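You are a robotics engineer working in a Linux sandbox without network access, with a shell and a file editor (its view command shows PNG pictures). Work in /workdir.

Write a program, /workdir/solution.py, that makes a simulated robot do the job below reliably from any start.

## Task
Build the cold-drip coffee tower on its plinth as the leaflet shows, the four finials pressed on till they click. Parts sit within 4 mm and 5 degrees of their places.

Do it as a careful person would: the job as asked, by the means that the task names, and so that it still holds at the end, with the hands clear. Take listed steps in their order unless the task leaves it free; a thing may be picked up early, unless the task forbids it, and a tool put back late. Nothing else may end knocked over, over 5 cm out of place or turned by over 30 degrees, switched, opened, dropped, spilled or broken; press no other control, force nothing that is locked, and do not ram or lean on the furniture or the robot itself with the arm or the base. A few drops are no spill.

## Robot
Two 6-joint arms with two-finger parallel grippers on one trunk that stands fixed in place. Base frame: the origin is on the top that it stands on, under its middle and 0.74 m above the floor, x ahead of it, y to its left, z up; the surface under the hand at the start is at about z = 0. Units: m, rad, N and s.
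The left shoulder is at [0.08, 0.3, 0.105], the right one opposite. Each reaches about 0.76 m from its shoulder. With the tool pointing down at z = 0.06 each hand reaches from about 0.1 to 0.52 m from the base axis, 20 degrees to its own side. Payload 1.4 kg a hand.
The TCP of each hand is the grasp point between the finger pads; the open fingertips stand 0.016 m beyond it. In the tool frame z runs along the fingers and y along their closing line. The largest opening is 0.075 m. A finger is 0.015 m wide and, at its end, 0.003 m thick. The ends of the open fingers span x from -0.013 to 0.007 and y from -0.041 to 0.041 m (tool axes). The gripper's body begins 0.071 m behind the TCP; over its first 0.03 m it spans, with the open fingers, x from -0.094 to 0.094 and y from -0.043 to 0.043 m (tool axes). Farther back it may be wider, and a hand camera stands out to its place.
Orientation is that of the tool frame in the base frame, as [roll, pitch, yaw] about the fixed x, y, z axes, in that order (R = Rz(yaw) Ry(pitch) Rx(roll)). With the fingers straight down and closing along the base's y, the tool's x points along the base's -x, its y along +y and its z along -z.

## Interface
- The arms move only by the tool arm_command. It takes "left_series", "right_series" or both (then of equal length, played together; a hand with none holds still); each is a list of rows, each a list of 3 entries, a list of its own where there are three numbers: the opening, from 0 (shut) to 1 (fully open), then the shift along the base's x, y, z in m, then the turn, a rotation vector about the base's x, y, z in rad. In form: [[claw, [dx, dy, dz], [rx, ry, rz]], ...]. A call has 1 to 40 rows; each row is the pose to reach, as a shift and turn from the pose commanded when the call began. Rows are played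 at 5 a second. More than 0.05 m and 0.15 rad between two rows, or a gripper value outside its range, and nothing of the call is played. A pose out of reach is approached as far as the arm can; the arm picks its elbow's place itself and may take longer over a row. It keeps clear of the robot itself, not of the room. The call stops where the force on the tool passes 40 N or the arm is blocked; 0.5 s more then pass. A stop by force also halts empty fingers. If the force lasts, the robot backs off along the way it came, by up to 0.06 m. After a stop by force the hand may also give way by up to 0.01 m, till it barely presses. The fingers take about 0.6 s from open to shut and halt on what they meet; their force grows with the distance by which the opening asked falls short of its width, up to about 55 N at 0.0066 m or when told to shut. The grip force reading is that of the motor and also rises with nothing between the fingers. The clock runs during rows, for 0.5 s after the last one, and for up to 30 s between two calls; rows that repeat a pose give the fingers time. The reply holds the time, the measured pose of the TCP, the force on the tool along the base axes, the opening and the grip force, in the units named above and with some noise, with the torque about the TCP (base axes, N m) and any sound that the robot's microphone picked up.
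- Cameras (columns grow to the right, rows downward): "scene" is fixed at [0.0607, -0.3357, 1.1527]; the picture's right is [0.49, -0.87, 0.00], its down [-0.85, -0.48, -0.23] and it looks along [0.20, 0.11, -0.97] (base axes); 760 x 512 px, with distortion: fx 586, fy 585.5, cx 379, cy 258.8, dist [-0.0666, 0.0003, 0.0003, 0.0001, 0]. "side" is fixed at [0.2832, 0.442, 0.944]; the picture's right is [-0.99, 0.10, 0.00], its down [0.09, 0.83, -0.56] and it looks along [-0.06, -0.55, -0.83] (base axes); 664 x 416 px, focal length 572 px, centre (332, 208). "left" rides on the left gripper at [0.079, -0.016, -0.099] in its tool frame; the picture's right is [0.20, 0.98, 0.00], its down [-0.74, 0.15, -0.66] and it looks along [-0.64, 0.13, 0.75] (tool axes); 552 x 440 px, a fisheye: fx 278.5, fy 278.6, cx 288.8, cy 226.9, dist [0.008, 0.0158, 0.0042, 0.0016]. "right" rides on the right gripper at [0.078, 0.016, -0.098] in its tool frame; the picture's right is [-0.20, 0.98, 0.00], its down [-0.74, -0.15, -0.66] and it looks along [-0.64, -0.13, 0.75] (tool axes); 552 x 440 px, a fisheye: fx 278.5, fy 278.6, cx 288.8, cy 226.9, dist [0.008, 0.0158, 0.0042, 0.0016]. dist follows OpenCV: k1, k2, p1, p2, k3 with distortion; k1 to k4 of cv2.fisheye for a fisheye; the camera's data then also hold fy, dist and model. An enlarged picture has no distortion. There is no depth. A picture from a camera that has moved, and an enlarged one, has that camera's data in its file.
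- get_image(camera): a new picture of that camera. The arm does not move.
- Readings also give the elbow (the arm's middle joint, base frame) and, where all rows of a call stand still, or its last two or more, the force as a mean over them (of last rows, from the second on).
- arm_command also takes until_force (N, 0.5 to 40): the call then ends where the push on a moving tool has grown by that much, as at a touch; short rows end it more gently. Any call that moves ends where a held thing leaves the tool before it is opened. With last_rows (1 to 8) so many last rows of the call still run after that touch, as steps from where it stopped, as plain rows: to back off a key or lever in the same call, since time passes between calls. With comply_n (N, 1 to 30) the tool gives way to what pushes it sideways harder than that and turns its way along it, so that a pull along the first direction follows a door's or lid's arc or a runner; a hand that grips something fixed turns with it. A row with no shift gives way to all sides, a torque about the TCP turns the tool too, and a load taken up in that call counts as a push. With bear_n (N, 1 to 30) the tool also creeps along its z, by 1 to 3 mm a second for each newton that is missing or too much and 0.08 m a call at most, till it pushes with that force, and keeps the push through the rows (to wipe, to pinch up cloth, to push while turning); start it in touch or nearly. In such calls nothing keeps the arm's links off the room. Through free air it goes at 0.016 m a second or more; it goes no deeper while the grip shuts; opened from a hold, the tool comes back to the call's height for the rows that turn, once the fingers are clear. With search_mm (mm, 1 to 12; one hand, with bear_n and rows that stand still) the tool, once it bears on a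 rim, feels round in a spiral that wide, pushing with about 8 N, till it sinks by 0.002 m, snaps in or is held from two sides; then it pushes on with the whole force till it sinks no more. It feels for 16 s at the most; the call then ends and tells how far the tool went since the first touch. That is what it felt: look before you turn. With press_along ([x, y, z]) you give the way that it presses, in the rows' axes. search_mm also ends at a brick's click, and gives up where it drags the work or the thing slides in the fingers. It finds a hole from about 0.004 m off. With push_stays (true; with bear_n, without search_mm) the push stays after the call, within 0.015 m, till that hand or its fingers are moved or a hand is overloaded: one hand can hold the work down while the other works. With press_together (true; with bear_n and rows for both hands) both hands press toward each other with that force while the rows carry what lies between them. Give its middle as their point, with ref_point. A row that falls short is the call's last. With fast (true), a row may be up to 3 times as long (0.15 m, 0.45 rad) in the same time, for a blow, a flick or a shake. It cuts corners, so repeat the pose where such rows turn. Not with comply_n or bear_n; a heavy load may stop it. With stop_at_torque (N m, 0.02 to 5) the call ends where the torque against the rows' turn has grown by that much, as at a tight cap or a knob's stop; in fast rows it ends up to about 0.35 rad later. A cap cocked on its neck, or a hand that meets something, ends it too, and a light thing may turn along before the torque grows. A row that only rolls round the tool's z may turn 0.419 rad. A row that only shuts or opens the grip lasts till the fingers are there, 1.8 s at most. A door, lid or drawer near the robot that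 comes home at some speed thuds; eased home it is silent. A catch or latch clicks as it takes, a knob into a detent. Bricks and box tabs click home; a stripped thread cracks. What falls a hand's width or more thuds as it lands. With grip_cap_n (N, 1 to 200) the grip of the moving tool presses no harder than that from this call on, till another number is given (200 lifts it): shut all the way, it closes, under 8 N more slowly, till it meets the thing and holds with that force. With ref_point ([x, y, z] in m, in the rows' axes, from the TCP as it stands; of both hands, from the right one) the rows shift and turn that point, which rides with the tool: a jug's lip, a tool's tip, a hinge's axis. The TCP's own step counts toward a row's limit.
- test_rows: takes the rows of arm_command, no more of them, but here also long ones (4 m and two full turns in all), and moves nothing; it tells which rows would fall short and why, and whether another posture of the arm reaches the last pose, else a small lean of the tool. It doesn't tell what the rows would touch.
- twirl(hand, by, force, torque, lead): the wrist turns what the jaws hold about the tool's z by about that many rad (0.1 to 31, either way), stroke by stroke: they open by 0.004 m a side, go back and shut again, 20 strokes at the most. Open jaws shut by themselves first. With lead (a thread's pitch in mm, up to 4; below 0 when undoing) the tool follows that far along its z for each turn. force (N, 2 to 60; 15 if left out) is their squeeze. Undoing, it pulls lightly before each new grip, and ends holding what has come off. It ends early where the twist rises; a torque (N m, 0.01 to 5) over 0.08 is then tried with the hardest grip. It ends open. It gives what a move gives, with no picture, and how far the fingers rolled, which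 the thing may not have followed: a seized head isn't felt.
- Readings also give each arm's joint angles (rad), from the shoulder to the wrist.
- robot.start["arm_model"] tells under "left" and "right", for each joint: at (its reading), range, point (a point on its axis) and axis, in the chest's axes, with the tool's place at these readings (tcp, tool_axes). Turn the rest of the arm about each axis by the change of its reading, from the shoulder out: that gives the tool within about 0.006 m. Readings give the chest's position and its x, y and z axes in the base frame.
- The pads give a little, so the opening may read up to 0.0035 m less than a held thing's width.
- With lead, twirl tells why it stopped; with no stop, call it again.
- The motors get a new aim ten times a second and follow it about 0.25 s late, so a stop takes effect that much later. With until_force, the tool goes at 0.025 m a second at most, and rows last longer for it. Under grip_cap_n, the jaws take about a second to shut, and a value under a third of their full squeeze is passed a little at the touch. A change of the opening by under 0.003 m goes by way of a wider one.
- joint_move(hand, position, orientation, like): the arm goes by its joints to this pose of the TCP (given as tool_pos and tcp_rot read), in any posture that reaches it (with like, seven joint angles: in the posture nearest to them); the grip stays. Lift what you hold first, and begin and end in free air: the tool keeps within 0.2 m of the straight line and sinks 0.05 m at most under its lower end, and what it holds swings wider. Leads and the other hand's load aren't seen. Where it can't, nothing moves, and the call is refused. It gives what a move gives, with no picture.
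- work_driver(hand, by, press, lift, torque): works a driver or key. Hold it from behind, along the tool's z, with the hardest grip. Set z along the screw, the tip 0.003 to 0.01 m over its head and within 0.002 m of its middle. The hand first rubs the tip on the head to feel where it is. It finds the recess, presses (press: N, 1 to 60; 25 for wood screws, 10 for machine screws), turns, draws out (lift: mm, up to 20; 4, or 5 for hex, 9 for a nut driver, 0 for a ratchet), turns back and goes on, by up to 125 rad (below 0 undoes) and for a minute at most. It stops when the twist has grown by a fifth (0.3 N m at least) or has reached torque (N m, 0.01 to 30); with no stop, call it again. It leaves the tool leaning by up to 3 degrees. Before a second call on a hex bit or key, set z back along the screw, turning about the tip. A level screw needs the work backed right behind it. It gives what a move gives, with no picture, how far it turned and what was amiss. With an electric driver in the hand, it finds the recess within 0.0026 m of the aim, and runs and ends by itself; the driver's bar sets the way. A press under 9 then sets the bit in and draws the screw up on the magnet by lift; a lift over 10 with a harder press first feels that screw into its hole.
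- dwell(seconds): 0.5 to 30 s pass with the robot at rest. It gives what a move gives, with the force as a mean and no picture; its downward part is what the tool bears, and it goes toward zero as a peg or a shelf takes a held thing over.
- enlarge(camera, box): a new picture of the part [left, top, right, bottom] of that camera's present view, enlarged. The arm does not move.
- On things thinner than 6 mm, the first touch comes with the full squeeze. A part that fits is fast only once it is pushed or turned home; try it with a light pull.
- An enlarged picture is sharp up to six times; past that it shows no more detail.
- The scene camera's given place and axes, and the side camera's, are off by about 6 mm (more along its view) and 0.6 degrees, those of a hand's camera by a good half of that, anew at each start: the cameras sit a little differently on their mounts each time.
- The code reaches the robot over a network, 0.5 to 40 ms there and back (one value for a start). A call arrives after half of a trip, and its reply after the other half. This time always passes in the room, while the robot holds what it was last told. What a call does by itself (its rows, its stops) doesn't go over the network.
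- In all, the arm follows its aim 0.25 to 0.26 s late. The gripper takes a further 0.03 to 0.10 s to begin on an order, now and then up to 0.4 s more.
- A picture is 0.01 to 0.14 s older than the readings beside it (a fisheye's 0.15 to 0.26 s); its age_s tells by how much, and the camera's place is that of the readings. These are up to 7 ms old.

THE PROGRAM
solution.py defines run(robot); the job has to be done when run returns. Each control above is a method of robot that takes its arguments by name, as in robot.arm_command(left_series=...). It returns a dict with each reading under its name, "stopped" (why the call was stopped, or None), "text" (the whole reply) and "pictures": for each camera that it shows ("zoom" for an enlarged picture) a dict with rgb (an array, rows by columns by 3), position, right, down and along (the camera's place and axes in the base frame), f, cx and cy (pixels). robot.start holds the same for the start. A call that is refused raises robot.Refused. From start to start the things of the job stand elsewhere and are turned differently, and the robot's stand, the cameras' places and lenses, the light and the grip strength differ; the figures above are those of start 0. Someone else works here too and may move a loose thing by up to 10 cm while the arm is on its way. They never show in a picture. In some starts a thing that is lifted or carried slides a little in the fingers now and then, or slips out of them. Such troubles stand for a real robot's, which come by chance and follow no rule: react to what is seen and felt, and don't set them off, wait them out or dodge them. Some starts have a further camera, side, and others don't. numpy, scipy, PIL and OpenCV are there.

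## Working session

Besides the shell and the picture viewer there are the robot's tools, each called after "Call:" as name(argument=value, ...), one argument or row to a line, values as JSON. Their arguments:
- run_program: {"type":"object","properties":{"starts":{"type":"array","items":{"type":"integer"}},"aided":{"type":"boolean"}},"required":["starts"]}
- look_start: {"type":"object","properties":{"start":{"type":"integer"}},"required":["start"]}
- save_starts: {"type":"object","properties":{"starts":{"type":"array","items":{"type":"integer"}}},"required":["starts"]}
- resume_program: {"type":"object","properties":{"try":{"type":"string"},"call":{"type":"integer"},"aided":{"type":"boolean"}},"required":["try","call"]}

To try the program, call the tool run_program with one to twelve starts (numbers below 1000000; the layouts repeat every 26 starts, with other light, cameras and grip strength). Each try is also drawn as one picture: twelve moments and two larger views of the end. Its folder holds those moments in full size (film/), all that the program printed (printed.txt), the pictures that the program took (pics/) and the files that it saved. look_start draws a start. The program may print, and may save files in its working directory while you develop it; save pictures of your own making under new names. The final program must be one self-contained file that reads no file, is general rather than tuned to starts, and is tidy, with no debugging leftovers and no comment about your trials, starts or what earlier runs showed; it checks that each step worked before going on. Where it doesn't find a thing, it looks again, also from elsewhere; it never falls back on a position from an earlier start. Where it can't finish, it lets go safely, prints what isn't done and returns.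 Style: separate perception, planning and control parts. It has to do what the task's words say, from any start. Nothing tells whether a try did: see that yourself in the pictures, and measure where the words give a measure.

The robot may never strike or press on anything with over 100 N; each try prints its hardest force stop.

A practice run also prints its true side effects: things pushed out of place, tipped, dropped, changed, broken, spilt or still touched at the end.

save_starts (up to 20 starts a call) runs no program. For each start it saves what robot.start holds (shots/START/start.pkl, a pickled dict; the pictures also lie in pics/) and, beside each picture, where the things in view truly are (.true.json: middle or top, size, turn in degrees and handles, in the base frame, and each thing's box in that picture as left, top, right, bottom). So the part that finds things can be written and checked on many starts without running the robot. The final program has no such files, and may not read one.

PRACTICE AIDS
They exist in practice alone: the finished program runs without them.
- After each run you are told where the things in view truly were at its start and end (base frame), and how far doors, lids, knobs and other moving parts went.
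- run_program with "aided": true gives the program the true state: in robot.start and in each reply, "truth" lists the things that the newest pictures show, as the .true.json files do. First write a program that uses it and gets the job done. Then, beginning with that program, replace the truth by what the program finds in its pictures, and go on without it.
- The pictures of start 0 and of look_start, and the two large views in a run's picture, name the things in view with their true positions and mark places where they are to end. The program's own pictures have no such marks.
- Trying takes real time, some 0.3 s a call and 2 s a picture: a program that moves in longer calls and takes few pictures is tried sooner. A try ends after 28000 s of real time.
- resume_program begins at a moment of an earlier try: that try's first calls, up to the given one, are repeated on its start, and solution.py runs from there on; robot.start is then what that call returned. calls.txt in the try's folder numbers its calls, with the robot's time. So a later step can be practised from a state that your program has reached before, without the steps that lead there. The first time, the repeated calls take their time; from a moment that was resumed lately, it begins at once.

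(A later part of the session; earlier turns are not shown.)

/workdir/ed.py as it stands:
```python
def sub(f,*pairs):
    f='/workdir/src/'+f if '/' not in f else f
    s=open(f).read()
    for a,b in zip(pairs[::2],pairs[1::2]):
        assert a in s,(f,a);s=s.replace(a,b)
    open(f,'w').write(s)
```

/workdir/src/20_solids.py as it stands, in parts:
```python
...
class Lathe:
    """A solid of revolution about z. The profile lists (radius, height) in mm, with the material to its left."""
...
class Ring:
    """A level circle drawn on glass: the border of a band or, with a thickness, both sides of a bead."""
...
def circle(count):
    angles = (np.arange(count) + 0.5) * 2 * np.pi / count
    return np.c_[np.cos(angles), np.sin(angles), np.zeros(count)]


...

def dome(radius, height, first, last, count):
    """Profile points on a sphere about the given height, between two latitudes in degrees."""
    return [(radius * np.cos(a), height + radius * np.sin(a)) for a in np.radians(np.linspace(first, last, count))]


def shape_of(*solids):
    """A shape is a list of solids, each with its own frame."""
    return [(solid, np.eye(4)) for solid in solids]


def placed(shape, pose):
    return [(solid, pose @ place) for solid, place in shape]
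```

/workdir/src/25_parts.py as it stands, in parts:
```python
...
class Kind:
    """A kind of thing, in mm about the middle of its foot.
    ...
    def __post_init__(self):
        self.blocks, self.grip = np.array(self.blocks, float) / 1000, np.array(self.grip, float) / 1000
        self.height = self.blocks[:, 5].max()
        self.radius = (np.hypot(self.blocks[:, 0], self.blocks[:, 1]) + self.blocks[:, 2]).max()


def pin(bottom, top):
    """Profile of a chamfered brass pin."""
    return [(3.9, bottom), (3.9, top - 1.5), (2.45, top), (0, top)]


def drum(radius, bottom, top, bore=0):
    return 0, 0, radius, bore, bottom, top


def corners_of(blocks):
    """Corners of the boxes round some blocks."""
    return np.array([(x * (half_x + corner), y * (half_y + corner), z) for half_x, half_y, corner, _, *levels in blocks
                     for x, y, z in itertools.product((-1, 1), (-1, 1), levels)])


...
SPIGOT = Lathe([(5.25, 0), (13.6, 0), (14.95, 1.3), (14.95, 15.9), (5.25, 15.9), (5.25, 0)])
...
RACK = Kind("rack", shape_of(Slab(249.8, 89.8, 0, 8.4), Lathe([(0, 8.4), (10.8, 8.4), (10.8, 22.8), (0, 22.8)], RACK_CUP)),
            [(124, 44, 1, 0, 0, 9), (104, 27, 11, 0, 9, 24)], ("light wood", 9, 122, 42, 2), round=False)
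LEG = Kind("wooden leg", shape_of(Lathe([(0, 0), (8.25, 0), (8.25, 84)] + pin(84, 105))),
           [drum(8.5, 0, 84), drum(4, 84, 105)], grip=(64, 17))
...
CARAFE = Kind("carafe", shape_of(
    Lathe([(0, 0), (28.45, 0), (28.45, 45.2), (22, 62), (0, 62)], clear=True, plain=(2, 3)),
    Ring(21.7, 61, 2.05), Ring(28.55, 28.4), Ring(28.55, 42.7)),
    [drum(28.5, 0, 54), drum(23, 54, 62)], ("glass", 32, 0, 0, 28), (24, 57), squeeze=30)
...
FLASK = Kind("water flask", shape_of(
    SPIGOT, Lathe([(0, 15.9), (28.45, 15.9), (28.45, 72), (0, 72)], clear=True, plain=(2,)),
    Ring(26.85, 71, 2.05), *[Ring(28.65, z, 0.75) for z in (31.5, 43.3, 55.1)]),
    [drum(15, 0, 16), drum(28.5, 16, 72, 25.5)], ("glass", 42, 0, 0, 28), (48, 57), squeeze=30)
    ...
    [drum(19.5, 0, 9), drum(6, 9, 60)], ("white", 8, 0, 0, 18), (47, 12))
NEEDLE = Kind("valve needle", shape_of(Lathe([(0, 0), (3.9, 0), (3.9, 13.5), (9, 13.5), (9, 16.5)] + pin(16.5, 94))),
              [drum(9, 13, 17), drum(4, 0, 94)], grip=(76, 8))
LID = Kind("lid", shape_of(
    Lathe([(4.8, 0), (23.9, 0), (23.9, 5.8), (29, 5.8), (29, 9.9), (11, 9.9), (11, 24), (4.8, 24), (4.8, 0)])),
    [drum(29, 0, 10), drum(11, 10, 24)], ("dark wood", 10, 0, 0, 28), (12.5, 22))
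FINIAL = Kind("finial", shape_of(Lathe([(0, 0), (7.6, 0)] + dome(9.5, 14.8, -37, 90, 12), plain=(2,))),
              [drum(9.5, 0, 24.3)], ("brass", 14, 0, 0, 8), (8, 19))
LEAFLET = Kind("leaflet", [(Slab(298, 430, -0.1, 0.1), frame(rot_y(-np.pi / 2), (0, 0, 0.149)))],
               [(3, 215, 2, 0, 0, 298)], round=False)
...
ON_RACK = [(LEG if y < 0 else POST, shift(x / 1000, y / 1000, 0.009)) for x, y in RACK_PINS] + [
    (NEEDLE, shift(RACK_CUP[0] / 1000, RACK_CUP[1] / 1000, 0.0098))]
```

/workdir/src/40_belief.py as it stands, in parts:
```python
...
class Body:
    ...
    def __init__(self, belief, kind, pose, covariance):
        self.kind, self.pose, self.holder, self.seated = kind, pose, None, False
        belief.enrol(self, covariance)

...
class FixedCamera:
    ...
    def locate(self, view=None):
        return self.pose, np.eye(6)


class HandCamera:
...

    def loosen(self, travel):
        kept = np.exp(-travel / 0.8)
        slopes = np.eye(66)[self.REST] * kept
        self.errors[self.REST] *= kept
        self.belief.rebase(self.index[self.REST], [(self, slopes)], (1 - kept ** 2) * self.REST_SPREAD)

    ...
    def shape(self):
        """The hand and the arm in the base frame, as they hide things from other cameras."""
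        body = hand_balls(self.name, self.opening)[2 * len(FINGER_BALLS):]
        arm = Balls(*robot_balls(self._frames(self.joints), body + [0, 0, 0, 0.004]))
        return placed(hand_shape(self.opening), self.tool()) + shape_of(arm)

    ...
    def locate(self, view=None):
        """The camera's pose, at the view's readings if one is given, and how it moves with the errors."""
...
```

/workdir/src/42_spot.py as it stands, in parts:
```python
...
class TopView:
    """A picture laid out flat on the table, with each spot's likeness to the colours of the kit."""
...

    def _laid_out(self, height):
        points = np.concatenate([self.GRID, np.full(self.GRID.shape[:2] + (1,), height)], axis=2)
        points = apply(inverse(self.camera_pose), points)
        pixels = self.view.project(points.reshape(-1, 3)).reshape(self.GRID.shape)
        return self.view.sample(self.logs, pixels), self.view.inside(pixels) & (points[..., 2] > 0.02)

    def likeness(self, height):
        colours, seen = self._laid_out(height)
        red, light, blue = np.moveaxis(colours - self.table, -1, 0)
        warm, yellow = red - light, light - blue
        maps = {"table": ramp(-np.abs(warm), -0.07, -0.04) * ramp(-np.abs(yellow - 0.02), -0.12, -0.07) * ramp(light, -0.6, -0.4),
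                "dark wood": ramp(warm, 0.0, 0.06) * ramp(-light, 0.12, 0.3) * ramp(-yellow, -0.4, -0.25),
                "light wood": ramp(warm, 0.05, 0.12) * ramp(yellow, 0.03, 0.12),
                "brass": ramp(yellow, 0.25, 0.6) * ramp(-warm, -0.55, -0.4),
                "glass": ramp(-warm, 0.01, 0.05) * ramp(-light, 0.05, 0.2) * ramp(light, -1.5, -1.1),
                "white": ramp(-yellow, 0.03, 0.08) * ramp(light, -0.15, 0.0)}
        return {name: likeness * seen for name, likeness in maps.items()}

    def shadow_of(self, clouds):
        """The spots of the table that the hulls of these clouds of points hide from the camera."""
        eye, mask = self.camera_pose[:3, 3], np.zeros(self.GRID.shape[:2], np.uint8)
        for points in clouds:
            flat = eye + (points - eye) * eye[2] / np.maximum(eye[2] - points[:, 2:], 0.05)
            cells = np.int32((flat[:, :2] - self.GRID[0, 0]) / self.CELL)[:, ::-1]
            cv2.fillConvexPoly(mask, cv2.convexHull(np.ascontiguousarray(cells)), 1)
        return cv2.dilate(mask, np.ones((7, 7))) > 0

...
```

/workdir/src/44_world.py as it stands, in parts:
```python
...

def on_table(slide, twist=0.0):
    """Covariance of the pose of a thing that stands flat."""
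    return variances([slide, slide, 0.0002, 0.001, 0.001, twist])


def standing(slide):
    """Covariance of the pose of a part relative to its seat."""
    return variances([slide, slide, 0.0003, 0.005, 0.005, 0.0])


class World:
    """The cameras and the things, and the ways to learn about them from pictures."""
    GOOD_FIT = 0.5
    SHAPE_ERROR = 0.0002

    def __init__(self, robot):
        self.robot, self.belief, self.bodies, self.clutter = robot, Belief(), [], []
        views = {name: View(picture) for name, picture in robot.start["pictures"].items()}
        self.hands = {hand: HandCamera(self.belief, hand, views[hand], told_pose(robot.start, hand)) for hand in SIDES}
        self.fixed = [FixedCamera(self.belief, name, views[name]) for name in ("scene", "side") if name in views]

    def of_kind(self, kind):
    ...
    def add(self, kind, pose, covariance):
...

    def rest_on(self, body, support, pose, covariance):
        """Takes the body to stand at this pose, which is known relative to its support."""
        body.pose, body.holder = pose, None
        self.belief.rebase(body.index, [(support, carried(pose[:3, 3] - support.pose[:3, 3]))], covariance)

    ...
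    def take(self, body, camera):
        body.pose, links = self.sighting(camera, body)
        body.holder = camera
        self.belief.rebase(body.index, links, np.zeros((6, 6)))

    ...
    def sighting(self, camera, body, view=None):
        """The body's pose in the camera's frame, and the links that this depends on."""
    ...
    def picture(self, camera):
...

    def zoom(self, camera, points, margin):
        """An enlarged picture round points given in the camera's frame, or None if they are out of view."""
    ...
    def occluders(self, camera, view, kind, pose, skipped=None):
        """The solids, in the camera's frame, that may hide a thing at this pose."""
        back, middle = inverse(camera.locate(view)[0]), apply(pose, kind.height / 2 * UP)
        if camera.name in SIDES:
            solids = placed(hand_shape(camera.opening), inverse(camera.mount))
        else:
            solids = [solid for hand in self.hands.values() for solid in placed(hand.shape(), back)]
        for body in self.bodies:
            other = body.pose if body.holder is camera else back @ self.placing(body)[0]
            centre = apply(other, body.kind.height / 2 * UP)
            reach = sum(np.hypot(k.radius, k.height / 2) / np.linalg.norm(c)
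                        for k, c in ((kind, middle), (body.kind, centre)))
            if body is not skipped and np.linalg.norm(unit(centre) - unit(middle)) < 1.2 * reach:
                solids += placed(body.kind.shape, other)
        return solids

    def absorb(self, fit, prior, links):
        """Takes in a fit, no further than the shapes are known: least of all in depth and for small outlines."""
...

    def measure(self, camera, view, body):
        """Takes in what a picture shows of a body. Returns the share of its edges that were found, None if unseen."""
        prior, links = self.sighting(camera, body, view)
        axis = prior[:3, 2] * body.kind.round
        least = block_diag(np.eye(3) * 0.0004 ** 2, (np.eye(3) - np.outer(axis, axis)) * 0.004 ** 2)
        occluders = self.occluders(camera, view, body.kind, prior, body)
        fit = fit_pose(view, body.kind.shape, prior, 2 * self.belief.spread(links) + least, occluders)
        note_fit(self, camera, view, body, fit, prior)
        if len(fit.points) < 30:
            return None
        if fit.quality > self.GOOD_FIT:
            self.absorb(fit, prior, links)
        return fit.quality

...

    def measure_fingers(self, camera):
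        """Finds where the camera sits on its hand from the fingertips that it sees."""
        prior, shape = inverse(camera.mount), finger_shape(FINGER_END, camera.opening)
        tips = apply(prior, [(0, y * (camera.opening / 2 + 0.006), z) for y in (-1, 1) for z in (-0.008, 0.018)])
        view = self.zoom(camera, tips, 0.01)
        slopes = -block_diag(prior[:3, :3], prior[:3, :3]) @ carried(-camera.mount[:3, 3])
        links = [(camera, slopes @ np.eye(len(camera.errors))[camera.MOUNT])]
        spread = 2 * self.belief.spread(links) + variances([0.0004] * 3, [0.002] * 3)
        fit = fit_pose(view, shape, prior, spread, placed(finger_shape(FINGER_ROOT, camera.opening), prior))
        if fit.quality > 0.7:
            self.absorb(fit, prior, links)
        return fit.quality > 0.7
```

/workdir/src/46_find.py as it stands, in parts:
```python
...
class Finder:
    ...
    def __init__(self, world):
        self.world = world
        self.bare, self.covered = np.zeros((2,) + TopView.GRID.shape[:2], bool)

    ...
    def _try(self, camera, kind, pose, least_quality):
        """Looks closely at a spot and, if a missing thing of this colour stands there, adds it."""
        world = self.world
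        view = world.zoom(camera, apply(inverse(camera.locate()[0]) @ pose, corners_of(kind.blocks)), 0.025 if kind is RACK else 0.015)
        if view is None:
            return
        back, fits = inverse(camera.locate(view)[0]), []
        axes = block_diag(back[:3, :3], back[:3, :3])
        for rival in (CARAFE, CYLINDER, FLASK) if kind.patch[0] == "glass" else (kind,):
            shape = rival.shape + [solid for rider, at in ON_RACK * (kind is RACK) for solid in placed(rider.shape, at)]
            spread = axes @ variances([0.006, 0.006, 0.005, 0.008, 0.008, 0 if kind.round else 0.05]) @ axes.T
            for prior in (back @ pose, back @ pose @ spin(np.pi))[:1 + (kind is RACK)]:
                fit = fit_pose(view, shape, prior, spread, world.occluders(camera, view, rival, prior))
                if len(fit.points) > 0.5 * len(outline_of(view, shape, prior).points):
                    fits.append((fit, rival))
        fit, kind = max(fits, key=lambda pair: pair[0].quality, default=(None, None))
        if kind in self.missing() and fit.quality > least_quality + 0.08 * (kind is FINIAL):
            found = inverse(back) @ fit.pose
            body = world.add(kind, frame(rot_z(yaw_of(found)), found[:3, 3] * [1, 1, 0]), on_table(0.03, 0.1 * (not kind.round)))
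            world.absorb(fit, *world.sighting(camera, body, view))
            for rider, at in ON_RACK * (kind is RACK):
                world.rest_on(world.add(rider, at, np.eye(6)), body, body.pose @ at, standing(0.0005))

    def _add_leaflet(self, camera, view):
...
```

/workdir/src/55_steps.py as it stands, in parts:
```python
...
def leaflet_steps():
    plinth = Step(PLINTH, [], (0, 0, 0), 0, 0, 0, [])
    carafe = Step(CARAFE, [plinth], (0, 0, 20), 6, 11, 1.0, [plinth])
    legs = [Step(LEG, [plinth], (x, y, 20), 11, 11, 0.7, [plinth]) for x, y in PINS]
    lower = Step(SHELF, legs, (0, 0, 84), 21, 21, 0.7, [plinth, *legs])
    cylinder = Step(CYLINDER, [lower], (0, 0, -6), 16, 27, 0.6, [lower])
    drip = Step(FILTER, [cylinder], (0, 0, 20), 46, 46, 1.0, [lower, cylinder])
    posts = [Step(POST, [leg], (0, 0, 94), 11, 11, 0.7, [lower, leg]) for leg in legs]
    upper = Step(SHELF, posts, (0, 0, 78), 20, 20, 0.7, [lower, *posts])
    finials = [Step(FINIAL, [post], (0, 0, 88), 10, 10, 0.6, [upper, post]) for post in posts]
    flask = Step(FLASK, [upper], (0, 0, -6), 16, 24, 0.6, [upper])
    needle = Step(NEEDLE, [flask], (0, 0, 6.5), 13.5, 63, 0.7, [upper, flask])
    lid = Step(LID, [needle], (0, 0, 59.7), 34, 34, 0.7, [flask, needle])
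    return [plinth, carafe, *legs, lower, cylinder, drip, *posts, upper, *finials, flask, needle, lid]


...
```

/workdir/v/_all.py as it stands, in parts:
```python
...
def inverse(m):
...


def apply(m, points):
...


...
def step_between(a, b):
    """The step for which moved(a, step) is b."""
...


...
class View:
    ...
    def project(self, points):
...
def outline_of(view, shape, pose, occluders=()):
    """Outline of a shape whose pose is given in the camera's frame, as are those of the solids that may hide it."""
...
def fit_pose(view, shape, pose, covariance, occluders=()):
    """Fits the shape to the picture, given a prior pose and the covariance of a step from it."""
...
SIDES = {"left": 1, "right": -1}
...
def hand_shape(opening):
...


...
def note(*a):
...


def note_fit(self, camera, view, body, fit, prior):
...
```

View /workdir/v/a.png

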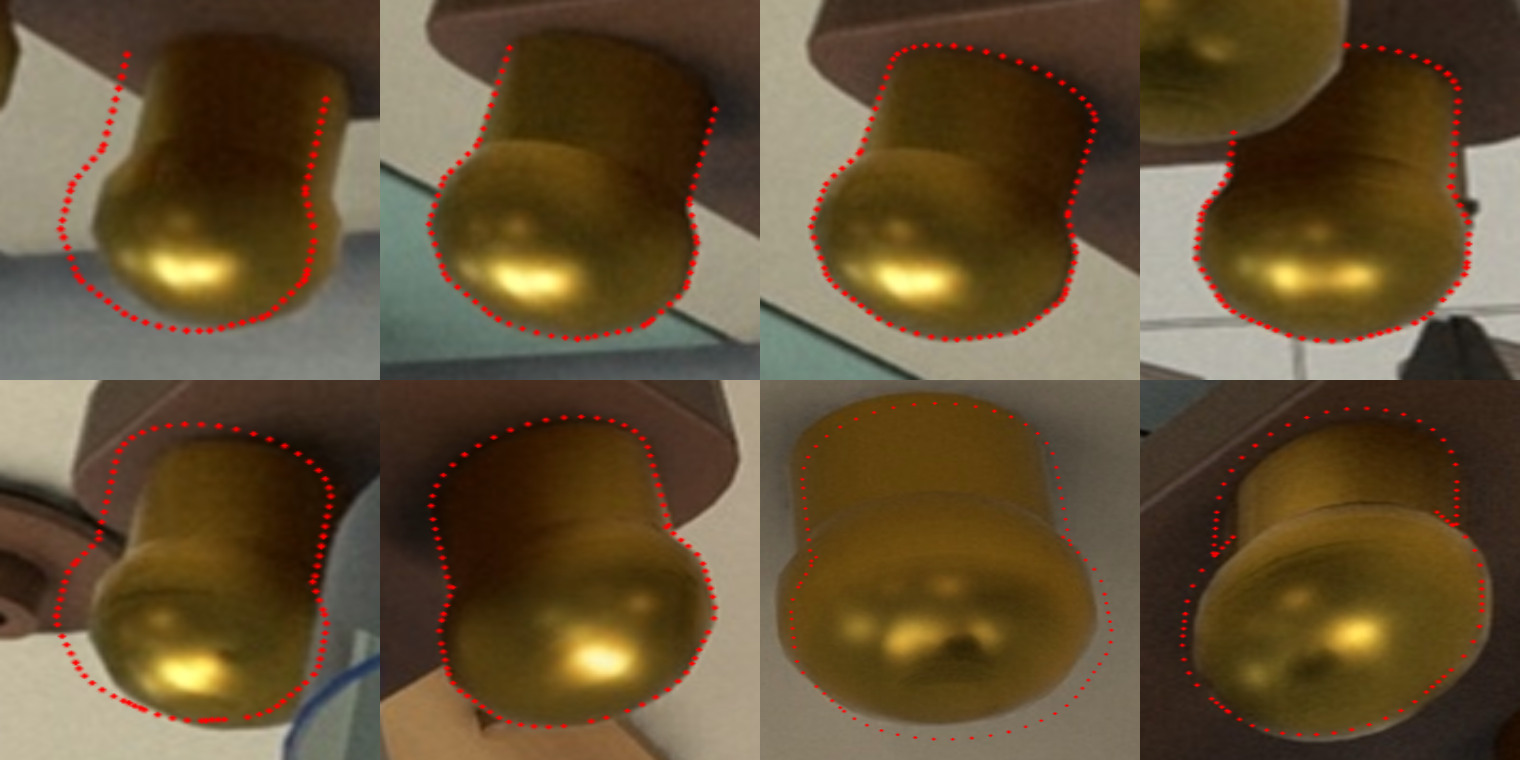

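```bash
cd /workdir; cat e9.py; cat i4.py; timeout 300 python3 i4.py | cut -c1-200 | head -50
```

```text
def run(robot):
    import pickle
    w=World(robot); out=[]
    arms={h:Arm(robot,w.hands[h]) for h in SIDES}
    for h in SIDES: arms[h].follow([resting_posture(h,0)],0.035)
    arms['left'].follow([resting_posture('left',1.7)],0.04)
    a=arms['right']; q=resting_posture('right',0)
    def resid():
        R=[]
        for s in (1,-1,1,-1):
            a.follow([q+s*0.06],0.01); R.append(step_between(a.aim,told_pose(a.reply,'right')))
        print((np.mean(R,0)*1000).round(1))
    resid()
    robot.arm_command(right_series=[[1,[0.01,0,0.01],[0,0.03,0]]]*2)
    resid()
    T=tool_pose('right',q)
    r=robot.joint_move(hand='right',position=T[:3,3].tolist(),orientation=Rotation.from_matrix(T[:3,:3]).as_euler('xyz').tolist(),like=a.reply['right_joint angles'])
    print(r['clock']-a.reply['clock'],r['text'].split('right_elbow')[1][:300])
    a.aim=T; a.camera.track(joints_for('right',told_pose(r,'right')),0.075)
    resid()
    rnd=np.random.default_rng(int(robot.start['right_tool_pos'][2]*1e4))
    base=[(shift(*shoulder('right')[:2],0),np.array([drum(38,0,50),drum(48,50,150)])/1000)]
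    trunk=[(np.eye(4),np.array([drum(60,0,70),drum(25,0,900)])/1000)]
    balls=hand_balls('right',0.075); k=0
    for sw in (0,1.2,2.0):
        q=resting_posture('right',0);q[0]=sw
        if sw>1.5: q[1]=-0.6; q[2]=1.9;q[3]=1.2
        try: a.follow([q],0.04)
        except Mishap as m: print(m)
        n=0
        while n<(260 if sw==0 else 110):
            j=np.array([sw+rnd.uniform(-.3,.3),rnd.uniform(-1,.6),rnd.uniform(1.2,2.9),rnd.uniform(.3,1.5),rnd.uniform(-.7,.7),rnd.uniform(-1.9,1.9)])
            F=link_frames('right',j); c,rad=robot_balls(F,balls)
            if not(0.01<F[6,2,3]<0.25) or F[6,2,2]>-0.3: continue
            db=(block_distances(c[:len(balls)],base)-rad[:len(balls)]).min(); dt=(block_distances(c,trunk)-rad).min()
            if min(db,dt)<-0.005 or (db>0.07 if sw==0 else dt>0.09): continue
            s=step_between(a.aim,F[6])
            try: t=robot.test_rows(right_series=[[1.0,s[:3].tolist(),s[3:].tolist()]])['text']
            except robot.Refused as e: t='REFUSED '+str(e)
            out.append((j,db,dt,t)); n+=1
    pickle.dump(out,open('probe.pkl','wb'))
    print(out[0][3][:300]);print(out[5][3][:300])
from dev import *
import collections,re
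P=pickle.load(open('runs/013_start2/probe.pkl','rb'))
print(collections.Counter(re.sub(r'[-\d.]+','#',t)[:170] for *_,t in P).most_common(6))
J=np.array([p[0] for p in P]);db=np.array([p[1] for p in P]);dt=np.array([p[2] for p in P]);bad=np.array(['body' in p[3] for p in P]);ok=np.array(['every row' in p[3] for p in P])
F=link_frames('right',J);balls=hand_balls('right',.075);c,rad=robot_balls(F,balls);n=len(balls)
up=(c[:,:n]-F[:,1,None,:3,3])@F[:,1,:3,:3];up[...,2]-=np.clip(up[...,2],0,.264);du=(np.linalg.norm(up,axis=2)-.045-rad[:n]).min(1)
def hist(name,d,m):
    print(name,[(int(a*1000),int((bad&m&(d>=a)&(d<a+.01)).sum()),int((ok&m&(d>=a)&(d<a+.01)).sum())) for a in np.arange(-.01,.09,.01)])
hist('base',db,np.arange(len(P))<260);hist('upper',du,np.arange(len(P))<260);hist('trunk',dt,(db>.05)&(du>.05))
for i in np.flatnonzero(bad)[:400:6]: print(J[i].round(2),(np.array([db[i],du[i],dt[i]])*1000).round(),F[i,6,:3,3].round(3),re.findall(r'short by [\d.]+',P[i][3]))
for j in ([-0.58,-0.39,2.3,1.4,-0.06,0.45],[2.094,-0.414,2.354,1.243,-.1,-.913]):
    f=link_frames('right',np.array([j]));c,rad=robot_balls(f,balls);d=block_distances(c[0,:n],STAND[2:])-rad[:n];print(d.min(),balls[d.argmin()],c[0,d.argmin()])
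[('every row is in reach', 323), ("right hand would fall short: row # (row #: the arm would meet the robot's body; short by # m and # rad; no clear posture reaches the last pose from here; it does wit
base [(-10, 8, 2), (0, 16, 5), (10, 7, 15), (19, 1, 27), (30, 1, 22), (40, 0, 37), (49, 0, 38), (60, 0, 26), (70, 0, 0), (80, 0, 0)]
upper [(-10, 12, 6), (0, 9, 16), (10, 1, 25), (19, 2, 27), (30, 0, 31), (40, 0, 36), (49, 0, 20), (60, 0, 8), (70, 0, 2), (80, 0, 0)]
trunk [(-10, 3, 3), (0, 4, 5), (10, 8, 15), (19, 5, 12), (30, 5, 21), (40, 6, 10), (49, 0, 13), (60, 0, 13), (70, 3, 12), (80, 2, 13)]
[ 0.28 -0.89  2.76  0.95  0.4  -0.49] [ -1.  -1. 239.] [ 0.178 -0.353  0.035] ['short by 0.033']
[ 0.08 -0.84  2.8   0.65 -0.41  0.29] [  8.   9. 161.] [ 0.202 -0.211  0.032] ['short by 0.036']
[-0.16 -0.77  2.72  0.54 -0.    0.14] [  7.  -1. 217.] [ 0.257 -0.326  0.044] ['short by 0.056']
[ 0.04 -0.65  2.4   1.31  0.01  1.01] [  1.  -7. 172.] [ 0.166 -0.26   0.087] ['short by 0.013']
[ 0.28 -0.82  2.84  0.39  0.47  0.22] [ 15.  24. 218.] [ 0.265 -0.31   0.037] ['short by 0.077']
[ 0.25 -0.82  2.62  1.18 -0.56  0.87] [ 10.  -0. 122.] [ 0.11  -0.167  0.088] ['short by 0.03']
[ 1.02  0.32  2.31  1.27 -0.38 -0.7 ] [32.  7. 49.] [ 0.074 -0.208  0.021] ['short by 0.032']
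[ 1.98  0.38  1.44  0.7  -0.24  1.24] [354. 221.   3.] [-0.208  0.118  0.154] ['short by 0.237']
[ 1.72 -0.35  2.53  0.89  0.12 -0.89] [53. 42.  1.] [ 0.09  -0.14   0.026] ['short by 0.024']
[ 2.   -0.05  1.9   0.54  0.03 -1.68] [268. 218.  11.] [-0.074  0.107  0.187] ['short by 0.168']
[ 1.95 -0.8   2.85  0.46 -0.61 -1.  ] [38. 37. 40.] [-0.072 -0.145  0.028] ['short by 0.098']
[ 2.03  0.    1.74  1.14 -0.27  0.99] [202. 181.  16.] [-0.148 -0.061  0.163] ['short by 0.073']
[ 2.05 -0.25  1.78  1.1  -0.68 -0.95] [163. 152.  23.] [-0.14  -0.083  0.221] ['short by 0.004']
[ 2.08  0.4   2.05  1.48 -0.62 -0.36] [78. 10. 14.] [-0.082 -0.218  0.072] ['short by 0.096']
[ 2.23  0.07  1.75  0.61 -0.41 -1.75] [297. 223.  72.] [-0.243  0.043  0.188] ['short by 0.089']
[ 2.11  0.21  2.35  1.41 -0.39 -0.77] [20.  0. 24.] [-0.001 -0.265  0.053] ['short by 0.052']
0.017849590957164763 [ 0.005  -0.0388  0.014   0.002 ] [ 0.1152 -0.3395  0.0833]
0.030362723827362062 [-0.005   0.0515 -0.05    0.014 ] [ 0.0037 -0.2268  0.1274]
```

```bash
cd /workdir; grep -v "see \|settle" runs/012_start0/notes.txt | cut -c1-140 | tail -42; echo; grep  "STEP\|entered\|down" runs/012_start1/notes.txt | cut -c1-110
```

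```text
336 STEP brass post right 1.0 30 0.014 False
348   grip brass post 0.0126 55.1
361   before belief-truth held [ 3.  -2.1 -0.8] support [ 1.6 -2.9  0.7]
362   entered -9.0 [ -0.3  -0.    9.   13.8 -64.6   1.8]
363   down [-0.9  0.5  0.7 -0.3 10.8 -6.4] [1.3, 0.1, 1.3]
369   placed [True, None] [ 0.3 -0.3 -0.8] 0.6
370 STEP brass post right 0.99 30 0.014 False
379   grip brass post 0.0124 55.1
393   before belief-truth held [ 4.2 -2.3 -1.6] support [ 1.8 -2.2  1. ]
394   entered -7.6 [ -1.6  -0.    7.6  10.4 -61.5  17.1]
395   down [-1.4  0.6  1.7  1.   7.2 -4. ] [0.6, 1.4, 0.5]
401   placed [True, None] [ 0.3  0.1 -0.7] 0.1
402 STEP brass post right 1.0 36 0.014 False
411   grip brass post 0.0124 55.2
426   before belief-truth held [ 5.2 -2.1 -1. ] support [ 2.6 -2.7  0.3]
427   entered -8.0 [ -0.7  -0.    8.   24.4 -44.7  15.3]
428   down [-0.9 -0.   0.9 -2.5  8.8  0.1] [1.7, 0.2, 2.4]
434   placed [True, None] [ 0.2  0.3 -0.6] 0.2
435 STEP brass post right 0.91 36 0.014 False
447   grip brass post 0.0126 55.3
466   before belief-truth held [ 5.5 -3.3 -1. ] support [ 1.2 -2.1  1.9]
467   entered -2.6 [ -3.6  -2.5   2.6  41.  -13.9 -13.2]
478   before belief-truth held [ 5.6 -1.5 -1. ] support [ 0.6 -2.1  2.1]
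479   entered -2.9 [ -4.1  -1.4   2.9  34.8 -18.1   0.2]
489   before belief-truth held [ 4.6 -1.5 -1. ] support [ 0.2 -2.1  2.4]
490   entered -3.4 [ -3.5  -1.3   3.4  37.7 -19.  -10.6]
497   before belief-truth held [ 4.7 -2.  -1.4] support [-0.2 -1.9  2.6]
498   entered -3.3 [ -3.   -1.1   3.3  16.3 -11.5  45.9]
507   before belief-truth held [ 4.9 -2.  -1. ] support [-0.4 -1.9  2.8]
508   entered -3.3 [ -3.5  -2.8   3.3  40.8 -18.8 -14.9]
520   before belief-truth held [ 4.7 -1.7 -0.9] support [-0.6 -1.6  3.1]
521   entered -3.8 [ -2.8  -1.5   3.8  28.8 -23.8  -6.3]
531   before belief-truth held [ 4.8 -1.1 -1.6] support [-0.5 -1.6  3.6]
532   entered -4.4 [ -2.3  -0.3   4.4  30.5 -25.4  -4.4]
533   down [ -4.   -2.7  -6.2 -21.3  25.9   1.3] [0.1, 0.6, 4.9]
542   before belief-truth held [ 5.1 -1.9 -1.1] support [-1.1 -1.6  3.5]
543   entered -4.1 [-2.  -1.3  4.1 11.4 -9.8 29.6]
557   before belief-truth held [ 5.4 -1.7 -1.2] support [-1.2 -1.6  3.6]
558   entered -4.1 [ -1.4  -2.4   4.1  35.8 -24.2  -7.9]
570   before belief-truth held [ 5.5 -2.  -1.1] support [-1.3 -1.5  3.7]
571   entered -4.4 [ -2.6  -2.7   4.4  32.2 -19.3   5.3]
572 MISHAP the brass post does not go in

28 STEP carafe right 1.0 8 0.057 False
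66   entered -3.3 [ -0.3   0.5   3.3  12.9 -11.2  12.6]
80   entered -3.4 [  0.8   1.1   3.4  13.9 -12.5   5.5]
93   entered -3.3 [  0.7   1.1   3.3  17.7 -15.   -9.1]
104   entered -3.1 [  1.3   1.7   3.1  17.4 -14.9 -15. ]
117   entered -3.5 [  0.5   0.6   3.5  17.2 -16.2 -16. ]
131   entered -3.4 [  0.5   0.8   3.4   9.1 -10.4  -4.4]
145   entered -3.6 [  0.1   0.7   3.6  11.8 -16.6  55.1]
146   down [ 1.1  1.1 -1.7  1.2 -4.5 11.8] [1.2, 2.0, 3.4]
153 STEP wooden leg left 0.94 16 0.017 False
197   entered -2.1 [  1.1  -1.    2.1 -11.9 -13.5  -4.6]
206   entered -2.7 [  0.8  -1.    2.7 -11.6 -16.3  -9.7]
218   entered -3.2 [  0.4  -0.9   3.2 -13.2 -12.4  -2.5]
231   entered -2.5 [  0.9  -0.7   2.5 -16.2  -1.3  21.8]
244   entered -2.5 [  0.5  -1.    2.5 -22.8 -17.5 -11.9]
258   entered -1.2 [  1.2  -2.6   1.2 -18.2  -6.7  -5.7]
272   entered -6.6 [ -1.1  -1.    6.6 -32.3 -15.2  -0.5]
273   down [ 0.7 -0.4  0.8 -6.1 -1.8 -1.5] [2.5, -2.5, 3.3]
280 STEP wooden leg left 0.99 24 0.017 False
303   entered -3.6 [  0.9  -0.9   3.6 -12.8  -4.6 -43.5]
317   entered -3.9 [   0.6   -0.6    3.9   -8.    -1.2 -102.8]
326   entered -5.5 [  1.   -0.6   5.5 -14.4  -3.3 -50.2]
327   down [ 0.4 -0.2 -0.1 -1.8  1.8  1. ] [0.8, -3.0, 2.3]
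334 STEP wooden leg left 0.99 24 0.017 False
357   entered -6.1 [  0.7  -0.3   6.1 -26.  -15.1  15.6]
358   down [ 0.4  0.2  0.9 -2.4 -0.4  0.3] [0.7, -1.5, 2.7]
365 STEP wooden leg left 1.0 16 0.017 False
390   entered -6.3 [  0.8  -0.3   6.3 -19.2 -12.9 -31. ]
391   down [ 0.8  0.3 -0.4  0.6 -1.5 -0. ] [0.7, -1.6, 2.9]
398 STEP shelf left 0.79 16 0.058 False
425   entered -4.9 [  0.7  -0.8   6.8 -31.9 -12.    6. ]
426   down [ 0.6  0.1  0.2 -7.  -5.3 -2.6] [3.8, -1.3, 3.9]
433 STEP coffee cylinder right 0.99 24 0.048 False
467   entered -7.0 [  1.4   2.2   7.   28.6 -31.   -1.3]
468   down [ 0.1 -0.5 -0.9 -3.9  0.4  0.5] [1.7, 1.2, 3.2]
475 STEP drip filter right 1.0 24 0.012 False
499   entered -7.0 [ -0.3  -0.3   7.   29.3 -22.9  -9.8]
500   down [-0.3 -0.6  0.5 -2.7  0.  -4.9] [1.3, 2.2, 3.9]
507 STEP brass post left 0.99 30 0.014 False
533   entered -7.2 [  0.1  -0.9   7.2 -23.5 -14.2   1.5]
534   down [-0.4  1.  -0.1  2.3  1.1 -0.5] [2.6, -3.1, 3.0]
541 STEP brass post left 0.99 36 0.014 False
567   entered -6.4 [ -0.3  -0.3   6.4 -33.  -15.5 -21.7]
568   down [-0.6  0.7  1.6 -3.  -0.5 -6.3] [0.5, -5.0, 3.2]
575 STEP brass post left 1.0 30 0.014 False
601   entered -6.4 [  0.4  -0.5   6.4 -33.1 -27.1  -0.5]
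602   down [ 0.1  0.4  1.3 -0.4 -1.5 -0.4] [0.9, -1.3, 1.5]
609 STEP brass post left 0.98 36 0.014 False
637   entered -8.9 [  0.   -0.5   8.9 -43.4 -21.2 -21. ]
638   down [-0.4  0.6  1.1  1.   5.2 -1.3] [0.4, -1.9, 1.4]
645 STEP shelf left 0.76 30 0.058 False
672   entered -6.9 [  1.4  -1.3   9.5 -42.1 -23.6   2.5]
673   down [-0.6  0.9  0.1 -1.2  5.7  1.5] [1.6, -2.7, 2.6]
680 STEP finial right 1.0 30 0.019 False
710   entered 1.7 [-3.1 -2.8 -1.7  4.6 11.9 -7.9]
722   entered 2.5 [-2.3 -1.8 -2.5  1.6  7.9 -4.4]
732   entered 2.2 [-2.2 -2.6 -2.2 -0.1  3.8 -7.8]
740   entered 1.9 [ -2.8  -2.   -1.9  -0.9  11.9 -10.1]
749   entered -6.6 [  0.3   0.6   6.6  26.9 -19.4  -8.1]
750   down [-0.5 -0.3 -2.  -7.2  8.3 -0.4] [0.5, 1.2, 4.9]
767 STEP finial right 0.99 30 0.019 False
793   entered -8.7 [ -0.1   0.5   8.7  29.1 -27.7  18.6]
794   down [ 1.   1.5 -0.2  0.4  0.4 -0.1] [0.7, 0.8, 5.3]
811 STEP finial right 0.99 30 0.019 False
842   entered -6.4 [ -0.7  -1.3   6.4  39.6 -19.4 -12.1]
843   down [ 0.4 -1.3 -0.1 -3.4 -1.9 -0.8] [1.1, 2.2, 3.4]
860 STEP finial left 0.97 30 0.019 False
888   entered -9.3 [  0.7  -1.    9.3 -36.4 -30.8 -28.7]
889   down [-0.5  0.6 -0.1  5.4  5.5 -4.5] [1.3, -1.8, 3.0]
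906 STEP water flask left 1.0 36 0.057 False
935   entered -0.1 [  2.   -2.1   0.1 -48.4 -18.7  -0.3]
949   entered -8.6 [  0.   -1.1   8.6 -50.9 -26.7  -4.4]
950   down [ 0.1  0.1 -0.5  2.8  5.4  1.4] [1.6, -2.7, 5.4]
957 STEP valve needle left 1.0 48 0.008 False
989   entered -11.4 [  0.7  -0.1  11.4 -61.4 -39.1  -8.7]
990   down [-0.5  0.2  1.5 -1.9  1.1 -3.7] [0.0, -1.4, 1.4]
997 STEP lid right 0.99 42 0.022 False
1029   entered -7.4 [  0.5   1.5   7.4  54.4 -35.6   0.7]
1030   down [-1.2 -1.3  0.8 -2.6 -0.3  1.9] [1.9, 0.7, 3.1]
```

```bash
cd /workdir; cp -r src src_run12
python3 - <<'E'
import ed
ed.sub('20_solids.py','''def dome(radius, height, first, last, count):
    """Profile points on a sphere about the given height, between two latitudes in degrees."""
    return [(radius * np.cos(a), height + radius * np.sin(a)) for a in np.radians(np.linspace(first, last, count))]


''','')
ed.sub('25_parts.py',
'''        self.radius = (np.hypot(self.blocks[:, 0], self.blocks[:, 1]) + self.blocks[:, 2]).max()
''','''        self.radius = (np.hypot(self.blocks[:, 0], self.blocks[:, 1]) + self.blocks[:, 2]).max()
        self.least_fit = 0.38 if "glass" in self.patch else 0.5
''',
'[(3.9, bottom), (3.9, top - 1.5), (2.45, top), (0, top)]','[(3.93, bottom), (3.93, top - 1.5), (2.45, top), (0, top)]',
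'Lathe([(0, 0), (8.25, 0), (8.25, 84)] + pin(84, 105))','Lathe([(0, 0), (8.42, 0), (8.42, 84.1)] + pin(84.1, 105.1))',
'''    Lathe([(0, 0), (28.45, 0), (28.45, 45.2), (22, 62), (0, 62)], clear=True, plain=(2, 3)),
    Ring(21.7, 61, 2.05), Ring(28.55, 28.4), Ring(28.55, 42.7)),''',
'''    Lathe([(0, 1.1), (28.55, 1.1), (28.55, 46.1), (22, 62), (0, 62)], clear=True, plain=(2, 3)),
    Ring(21.45, 61.05, 2.1), Ring(28.65, 29.4), Ring(28.65, 43.6)),''',
'''    SPIGOT, Lathe([(0, 15.9), (28.45, 15.9), (28.45, 72), (0, 72)], clear=True, plain=(2,)),
    Ring(26.85, 71, 2.05), *[Ring(28.65, z, 0.75) for z in (31.5, 43.3, 55.1)]),''',
'''    SPIGOT, Lathe([(0, 16), (28.5, 16), (28.5, 72), (0, 72)], clear=True, plain=(2,)),
    Ring(26.95, 71.25, 1.85), *[Ring(28.65, z, 0.75) for z in (31.7, 43.7, 55.7)]),''',
'(3.9, 13.5), (9, 13.5), (9, 16.5)] + pin(16.5, 94)','(3.9, 13.4), (8.92, 13.4), (8.92, 16.3)] + pin(16.3, 93.8)',
'(23.9, 0), (23.9, 5.8), (29, 5.8), (29, 9.9), (11, 9.9), (11, 24), (4.8, 24)','(23.4, 0), (23.4, 5.9), (29, 5.9), (29, 10), (10.9, 10), (10.9, 24), (4.8, 24)',
'''FINIAL = Kind("finial", shape_of(Lathe([(0, 0), (7.6, 0)] + dome(9.5, 14.8, -37, 90, 12), plain=(2,))),
              [drum(9.5, 0, 24.3)], ("brass", 14, 0, 0, 8), (8, 19))''',
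'''FINIAL = Kind("finial", shape_of(
    Lathe([(0, 0), (7.9, 0), (7.9, 10), (9.43, 13.7), (9.43, 17.4), (7.56, 20.9), (4.1, 23.1), (0, 24)])),
    [drum(9.5, 0, 24)], ("brass", 14, 0, 0, 8), (8, 19))''')
ed.sub('55_steps.py','(0, 0, 6.5), 13.5','(0, 0, 6), 13.5','(0, 0, 59.7)','(0, 0, 60)')

ed.sub('40_belief.py',
'''        self.kind, self.pose, self.holder, self.seated = kind, pose, None, False
''','''        self.kind, self.pose, self.holder, self.peg, self.seated = kind, pose, None, None, False
''',
'''    def loosen(self, travel):
        kept''','''    def loosen(self, travel, scale=1.0):
        kept''',
'(1 - kept ** 2) * self.REST_SPREAD)','(1 - kept ** 2) * scale ** 2 * self.REST_SPREAD)')

ed.sub('44_world.py',
'''    GOOD_FIT = 0.5
''','',
'''    def rest_on(self''','''    def forget(self, *bodies):
        self.bodies = [body for body in self.bodies if body not in bodies]

    def rest_on(self''',
'''        body.holder = camera
''','''        body.holder, body.peg = camera, None
''',
'''        if camera.name in SIDES:
            solids = placed(hand_shape(camera.opening), inverse(camera.mount))
        else:
            solids = [solid for hand in self.hands.values() for solid in placed(hand.shape(), back)]
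''','''        solids = [solid for hand in self.hands.values() if hand is not camera for solid in placed(hand.shape(), back)]
        if camera.name in SIDES:
            solids += placed(hand_shape(camera.opening), inverse(camera.mount))
''')
s=open('src/44_world.py').read()
a=s.index('    def measure(self, camera, view, body):');b=s.index('    def measure_fingers')
s=s[:a]+'''    def measure(self, camera, view, body, upset):
        """Takes in what a picture shows of a body, and tells whether it was found.

        upset is the covariance of a sudden shift that the body may have had; it is assumed if it fits clearly better.
        """
        kind, (prior, links) = body.kind, self.sighting(camera, body, view)
        axis, slopes = prior[:3, 2] * kind.round, links[0][1]
        least = block_diag(np.eye(3) * 0.0004 ** 2, (np.eye(3) - np.outer(axis, axis)) * 0.004 ** 2)
        spread, occluders = 2 * self.belief.spread(links) + least, self.occluders(camera, view, kind, prior, body)
        fit = fit_pose(view, kind.shape, prior, spread, occluders)
        if upset.any() and fit.quality < 0.9:
            other = fit_pose(view, kind.shape, prior, spread + slopes @ upset @ slopes.T, occluders)
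            if other.quality > max(fit.quality + 0.06, kind.least_fit + 0.05) and len(other.points) >= FEWEST_POINTS:
                note('  upset', camera.name, kind.name, '%.2f %.2f' % (fit.quality, other.quality), (step_between(prior, other.pose) * 1000).round(1))
                self.doubt(body, upset)
                fit = other
        note_fit(self, camera, view, body, fit, prior)
        found = fit.quality > kind.least_fit and len(fit.points) >= FEWEST_POINTS
        if found:
            self.absorb(fit, prior, links)
        return found

    def in_sight(self, camera, body):
        pose = self.sighting(camera, body)[0]
        occluders = self.occluders(camera, None, body.kind, pose, body)
        return len(outline_of(camera.lens, body.kind.shape, pose, occluders).points) >= FEWEST_POINTS

    def look(self, camera, *bodies, upset=NO_UPSET):
        """Measures bodies in one picture and returns those that were found. The last one may have had an upset."""
        shown = [body for body in bodies if self.in_sight(camera, body)]
        if not shown:
            return []
        sightings = [self.sighting(camera, body) for body in shown]
        points = [apply(pose, corners_of(body.kind.blocks)) for body, (pose, _) in zip(shown, sightings)]
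        doubt = max(np.linalg.eigvalsh(self.belief.spread(links)[:3, :3]).max() for _, links in sightings)
        margin = 0.003 + 2.5 * np.sqrt(doubt) + 1.5 * np.sqrt(upset.diagonal()[:3].max())
        view = self.zoom(camera, np.concatenate(points), margin)
        return [body for body in shown if view and self.measure(camera, view, body, upset * (body is bodies[-1]))]

    def compare(self, cameras, body, guides, upset=NO_UPSET):
        """Measures a body together with the things that it is to fit, by the first camera that shows them."""
        for camera in cameras:
            if camera.name in SIDES:
                camera.loosen(0.02)
            if self.in_sight(camera, body):
                found = self.look(camera, *guides, body, upset=upset)
                if body in found and len(found) > 1:
                    return True
        return False

'''+s[b:]
s=s.replace('''def on_table(slide''','''FEWEST_POINTS = 30
NO_UPSET = np.zeros((6, 6))


def on_table(slide''')
open('src/44_world.py','w').write(s)

ed.sub('46_find.py',
'''        self.world = world
''','''        self.world, self.pegs = world, ON_RACK
''',
'for rider, at in ON_RACK * (kind is RACK) for solid','for rider, at in self.pegs * (kind is RACK) for solid',
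'''            for rider, at in ON_RACK * (kind is RACK):
                world.rest_on(world.add(rider, at, np.eye(6)), body, body.pose @ at, standing(0.0005))
''','''            for rod_kind, peg in self.pegs * (kind is RACK):
                rod = world.add(rod_kind, peg, np.eye(6))
                world.rest_on(rod, body, body.pose @ peg, standing(0.0005))
                rod.peg = peg

    def lose(self, body):
        """Forgets a thing that is not where it was, and with the rack all that stood on it."""
        rods = [rod for rod in self.world.bodies if rod.peg is not None and body.kind is RACK]
        if body.kind is RACK:
            self.pegs = [(rod.kind, rod.peg) for rod in rods]
        self.world.forget(body, *rods)

    def take_stock(self, camera):
        """Loses the things whose places on the table a new picture shows to be empty."""
        world = self.world
        top = TopView(world.picture(camera), camera.locate()[0])
        for body in [body for body in world.bodies if body.kind.patch and not body.seated and not body.holder]:
            if top.lacks(body.kind, body.pose) and world.in_sight(camera, body):
                if not world.look(camera, body, upset=on_table(0.01, 0.1 * (not body.kind.round))):
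                    note('  vanished', body.kind.name)
                    self.lose(body)
''')
ed.sub('42_spot.py',
'''    def _laid_out(self, height):
        points = np.concatenate([self.GRID, np.full(self.GRID.shape[:2] + (1,), height)], axis=2)
        points = apply(inverse(self.camera_pose), points)
        pixels = self.view.project(points.reshape(-1, 3)).reshape(self.GRID.shape)
''','''    def _laid_out(self, height, grid=GRID):
        points = np.concatenate([grid, np.full(grid.shape[:2] + (1,), height)], axis=2)
        points = apply(inverse(self.camera_pose), points)
        pixels = self.view.project(points.reshape(-1, 3)).reshape(grid.shape)
''',
'''    def likeness(self, height):
        colours, seen = self._laid_out(height)
''','''    def likeness(self, height, grid=GRID):
        colours, seen = self._laid_out(height, grid)
''',
'''    def shadow_of(self''','''    def lacks(self, kind, pose):
        """Whether the table shows where a thing should stand."""
        colour, height, half_x, half_y, radius = kind.patch
        points = apply(pose, circle(16) * (np.array([half_x, half_y, 0]) + 0.6 * radius) / 1000)
        maps = self.likeness(pose[2, 3] + height / 1000, points[None, :, :2])
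        return maps["table"].mean() > max(0.5, maps[colour].mean())

    def shadow_of(self''')
E
```

```text
(no output)
```

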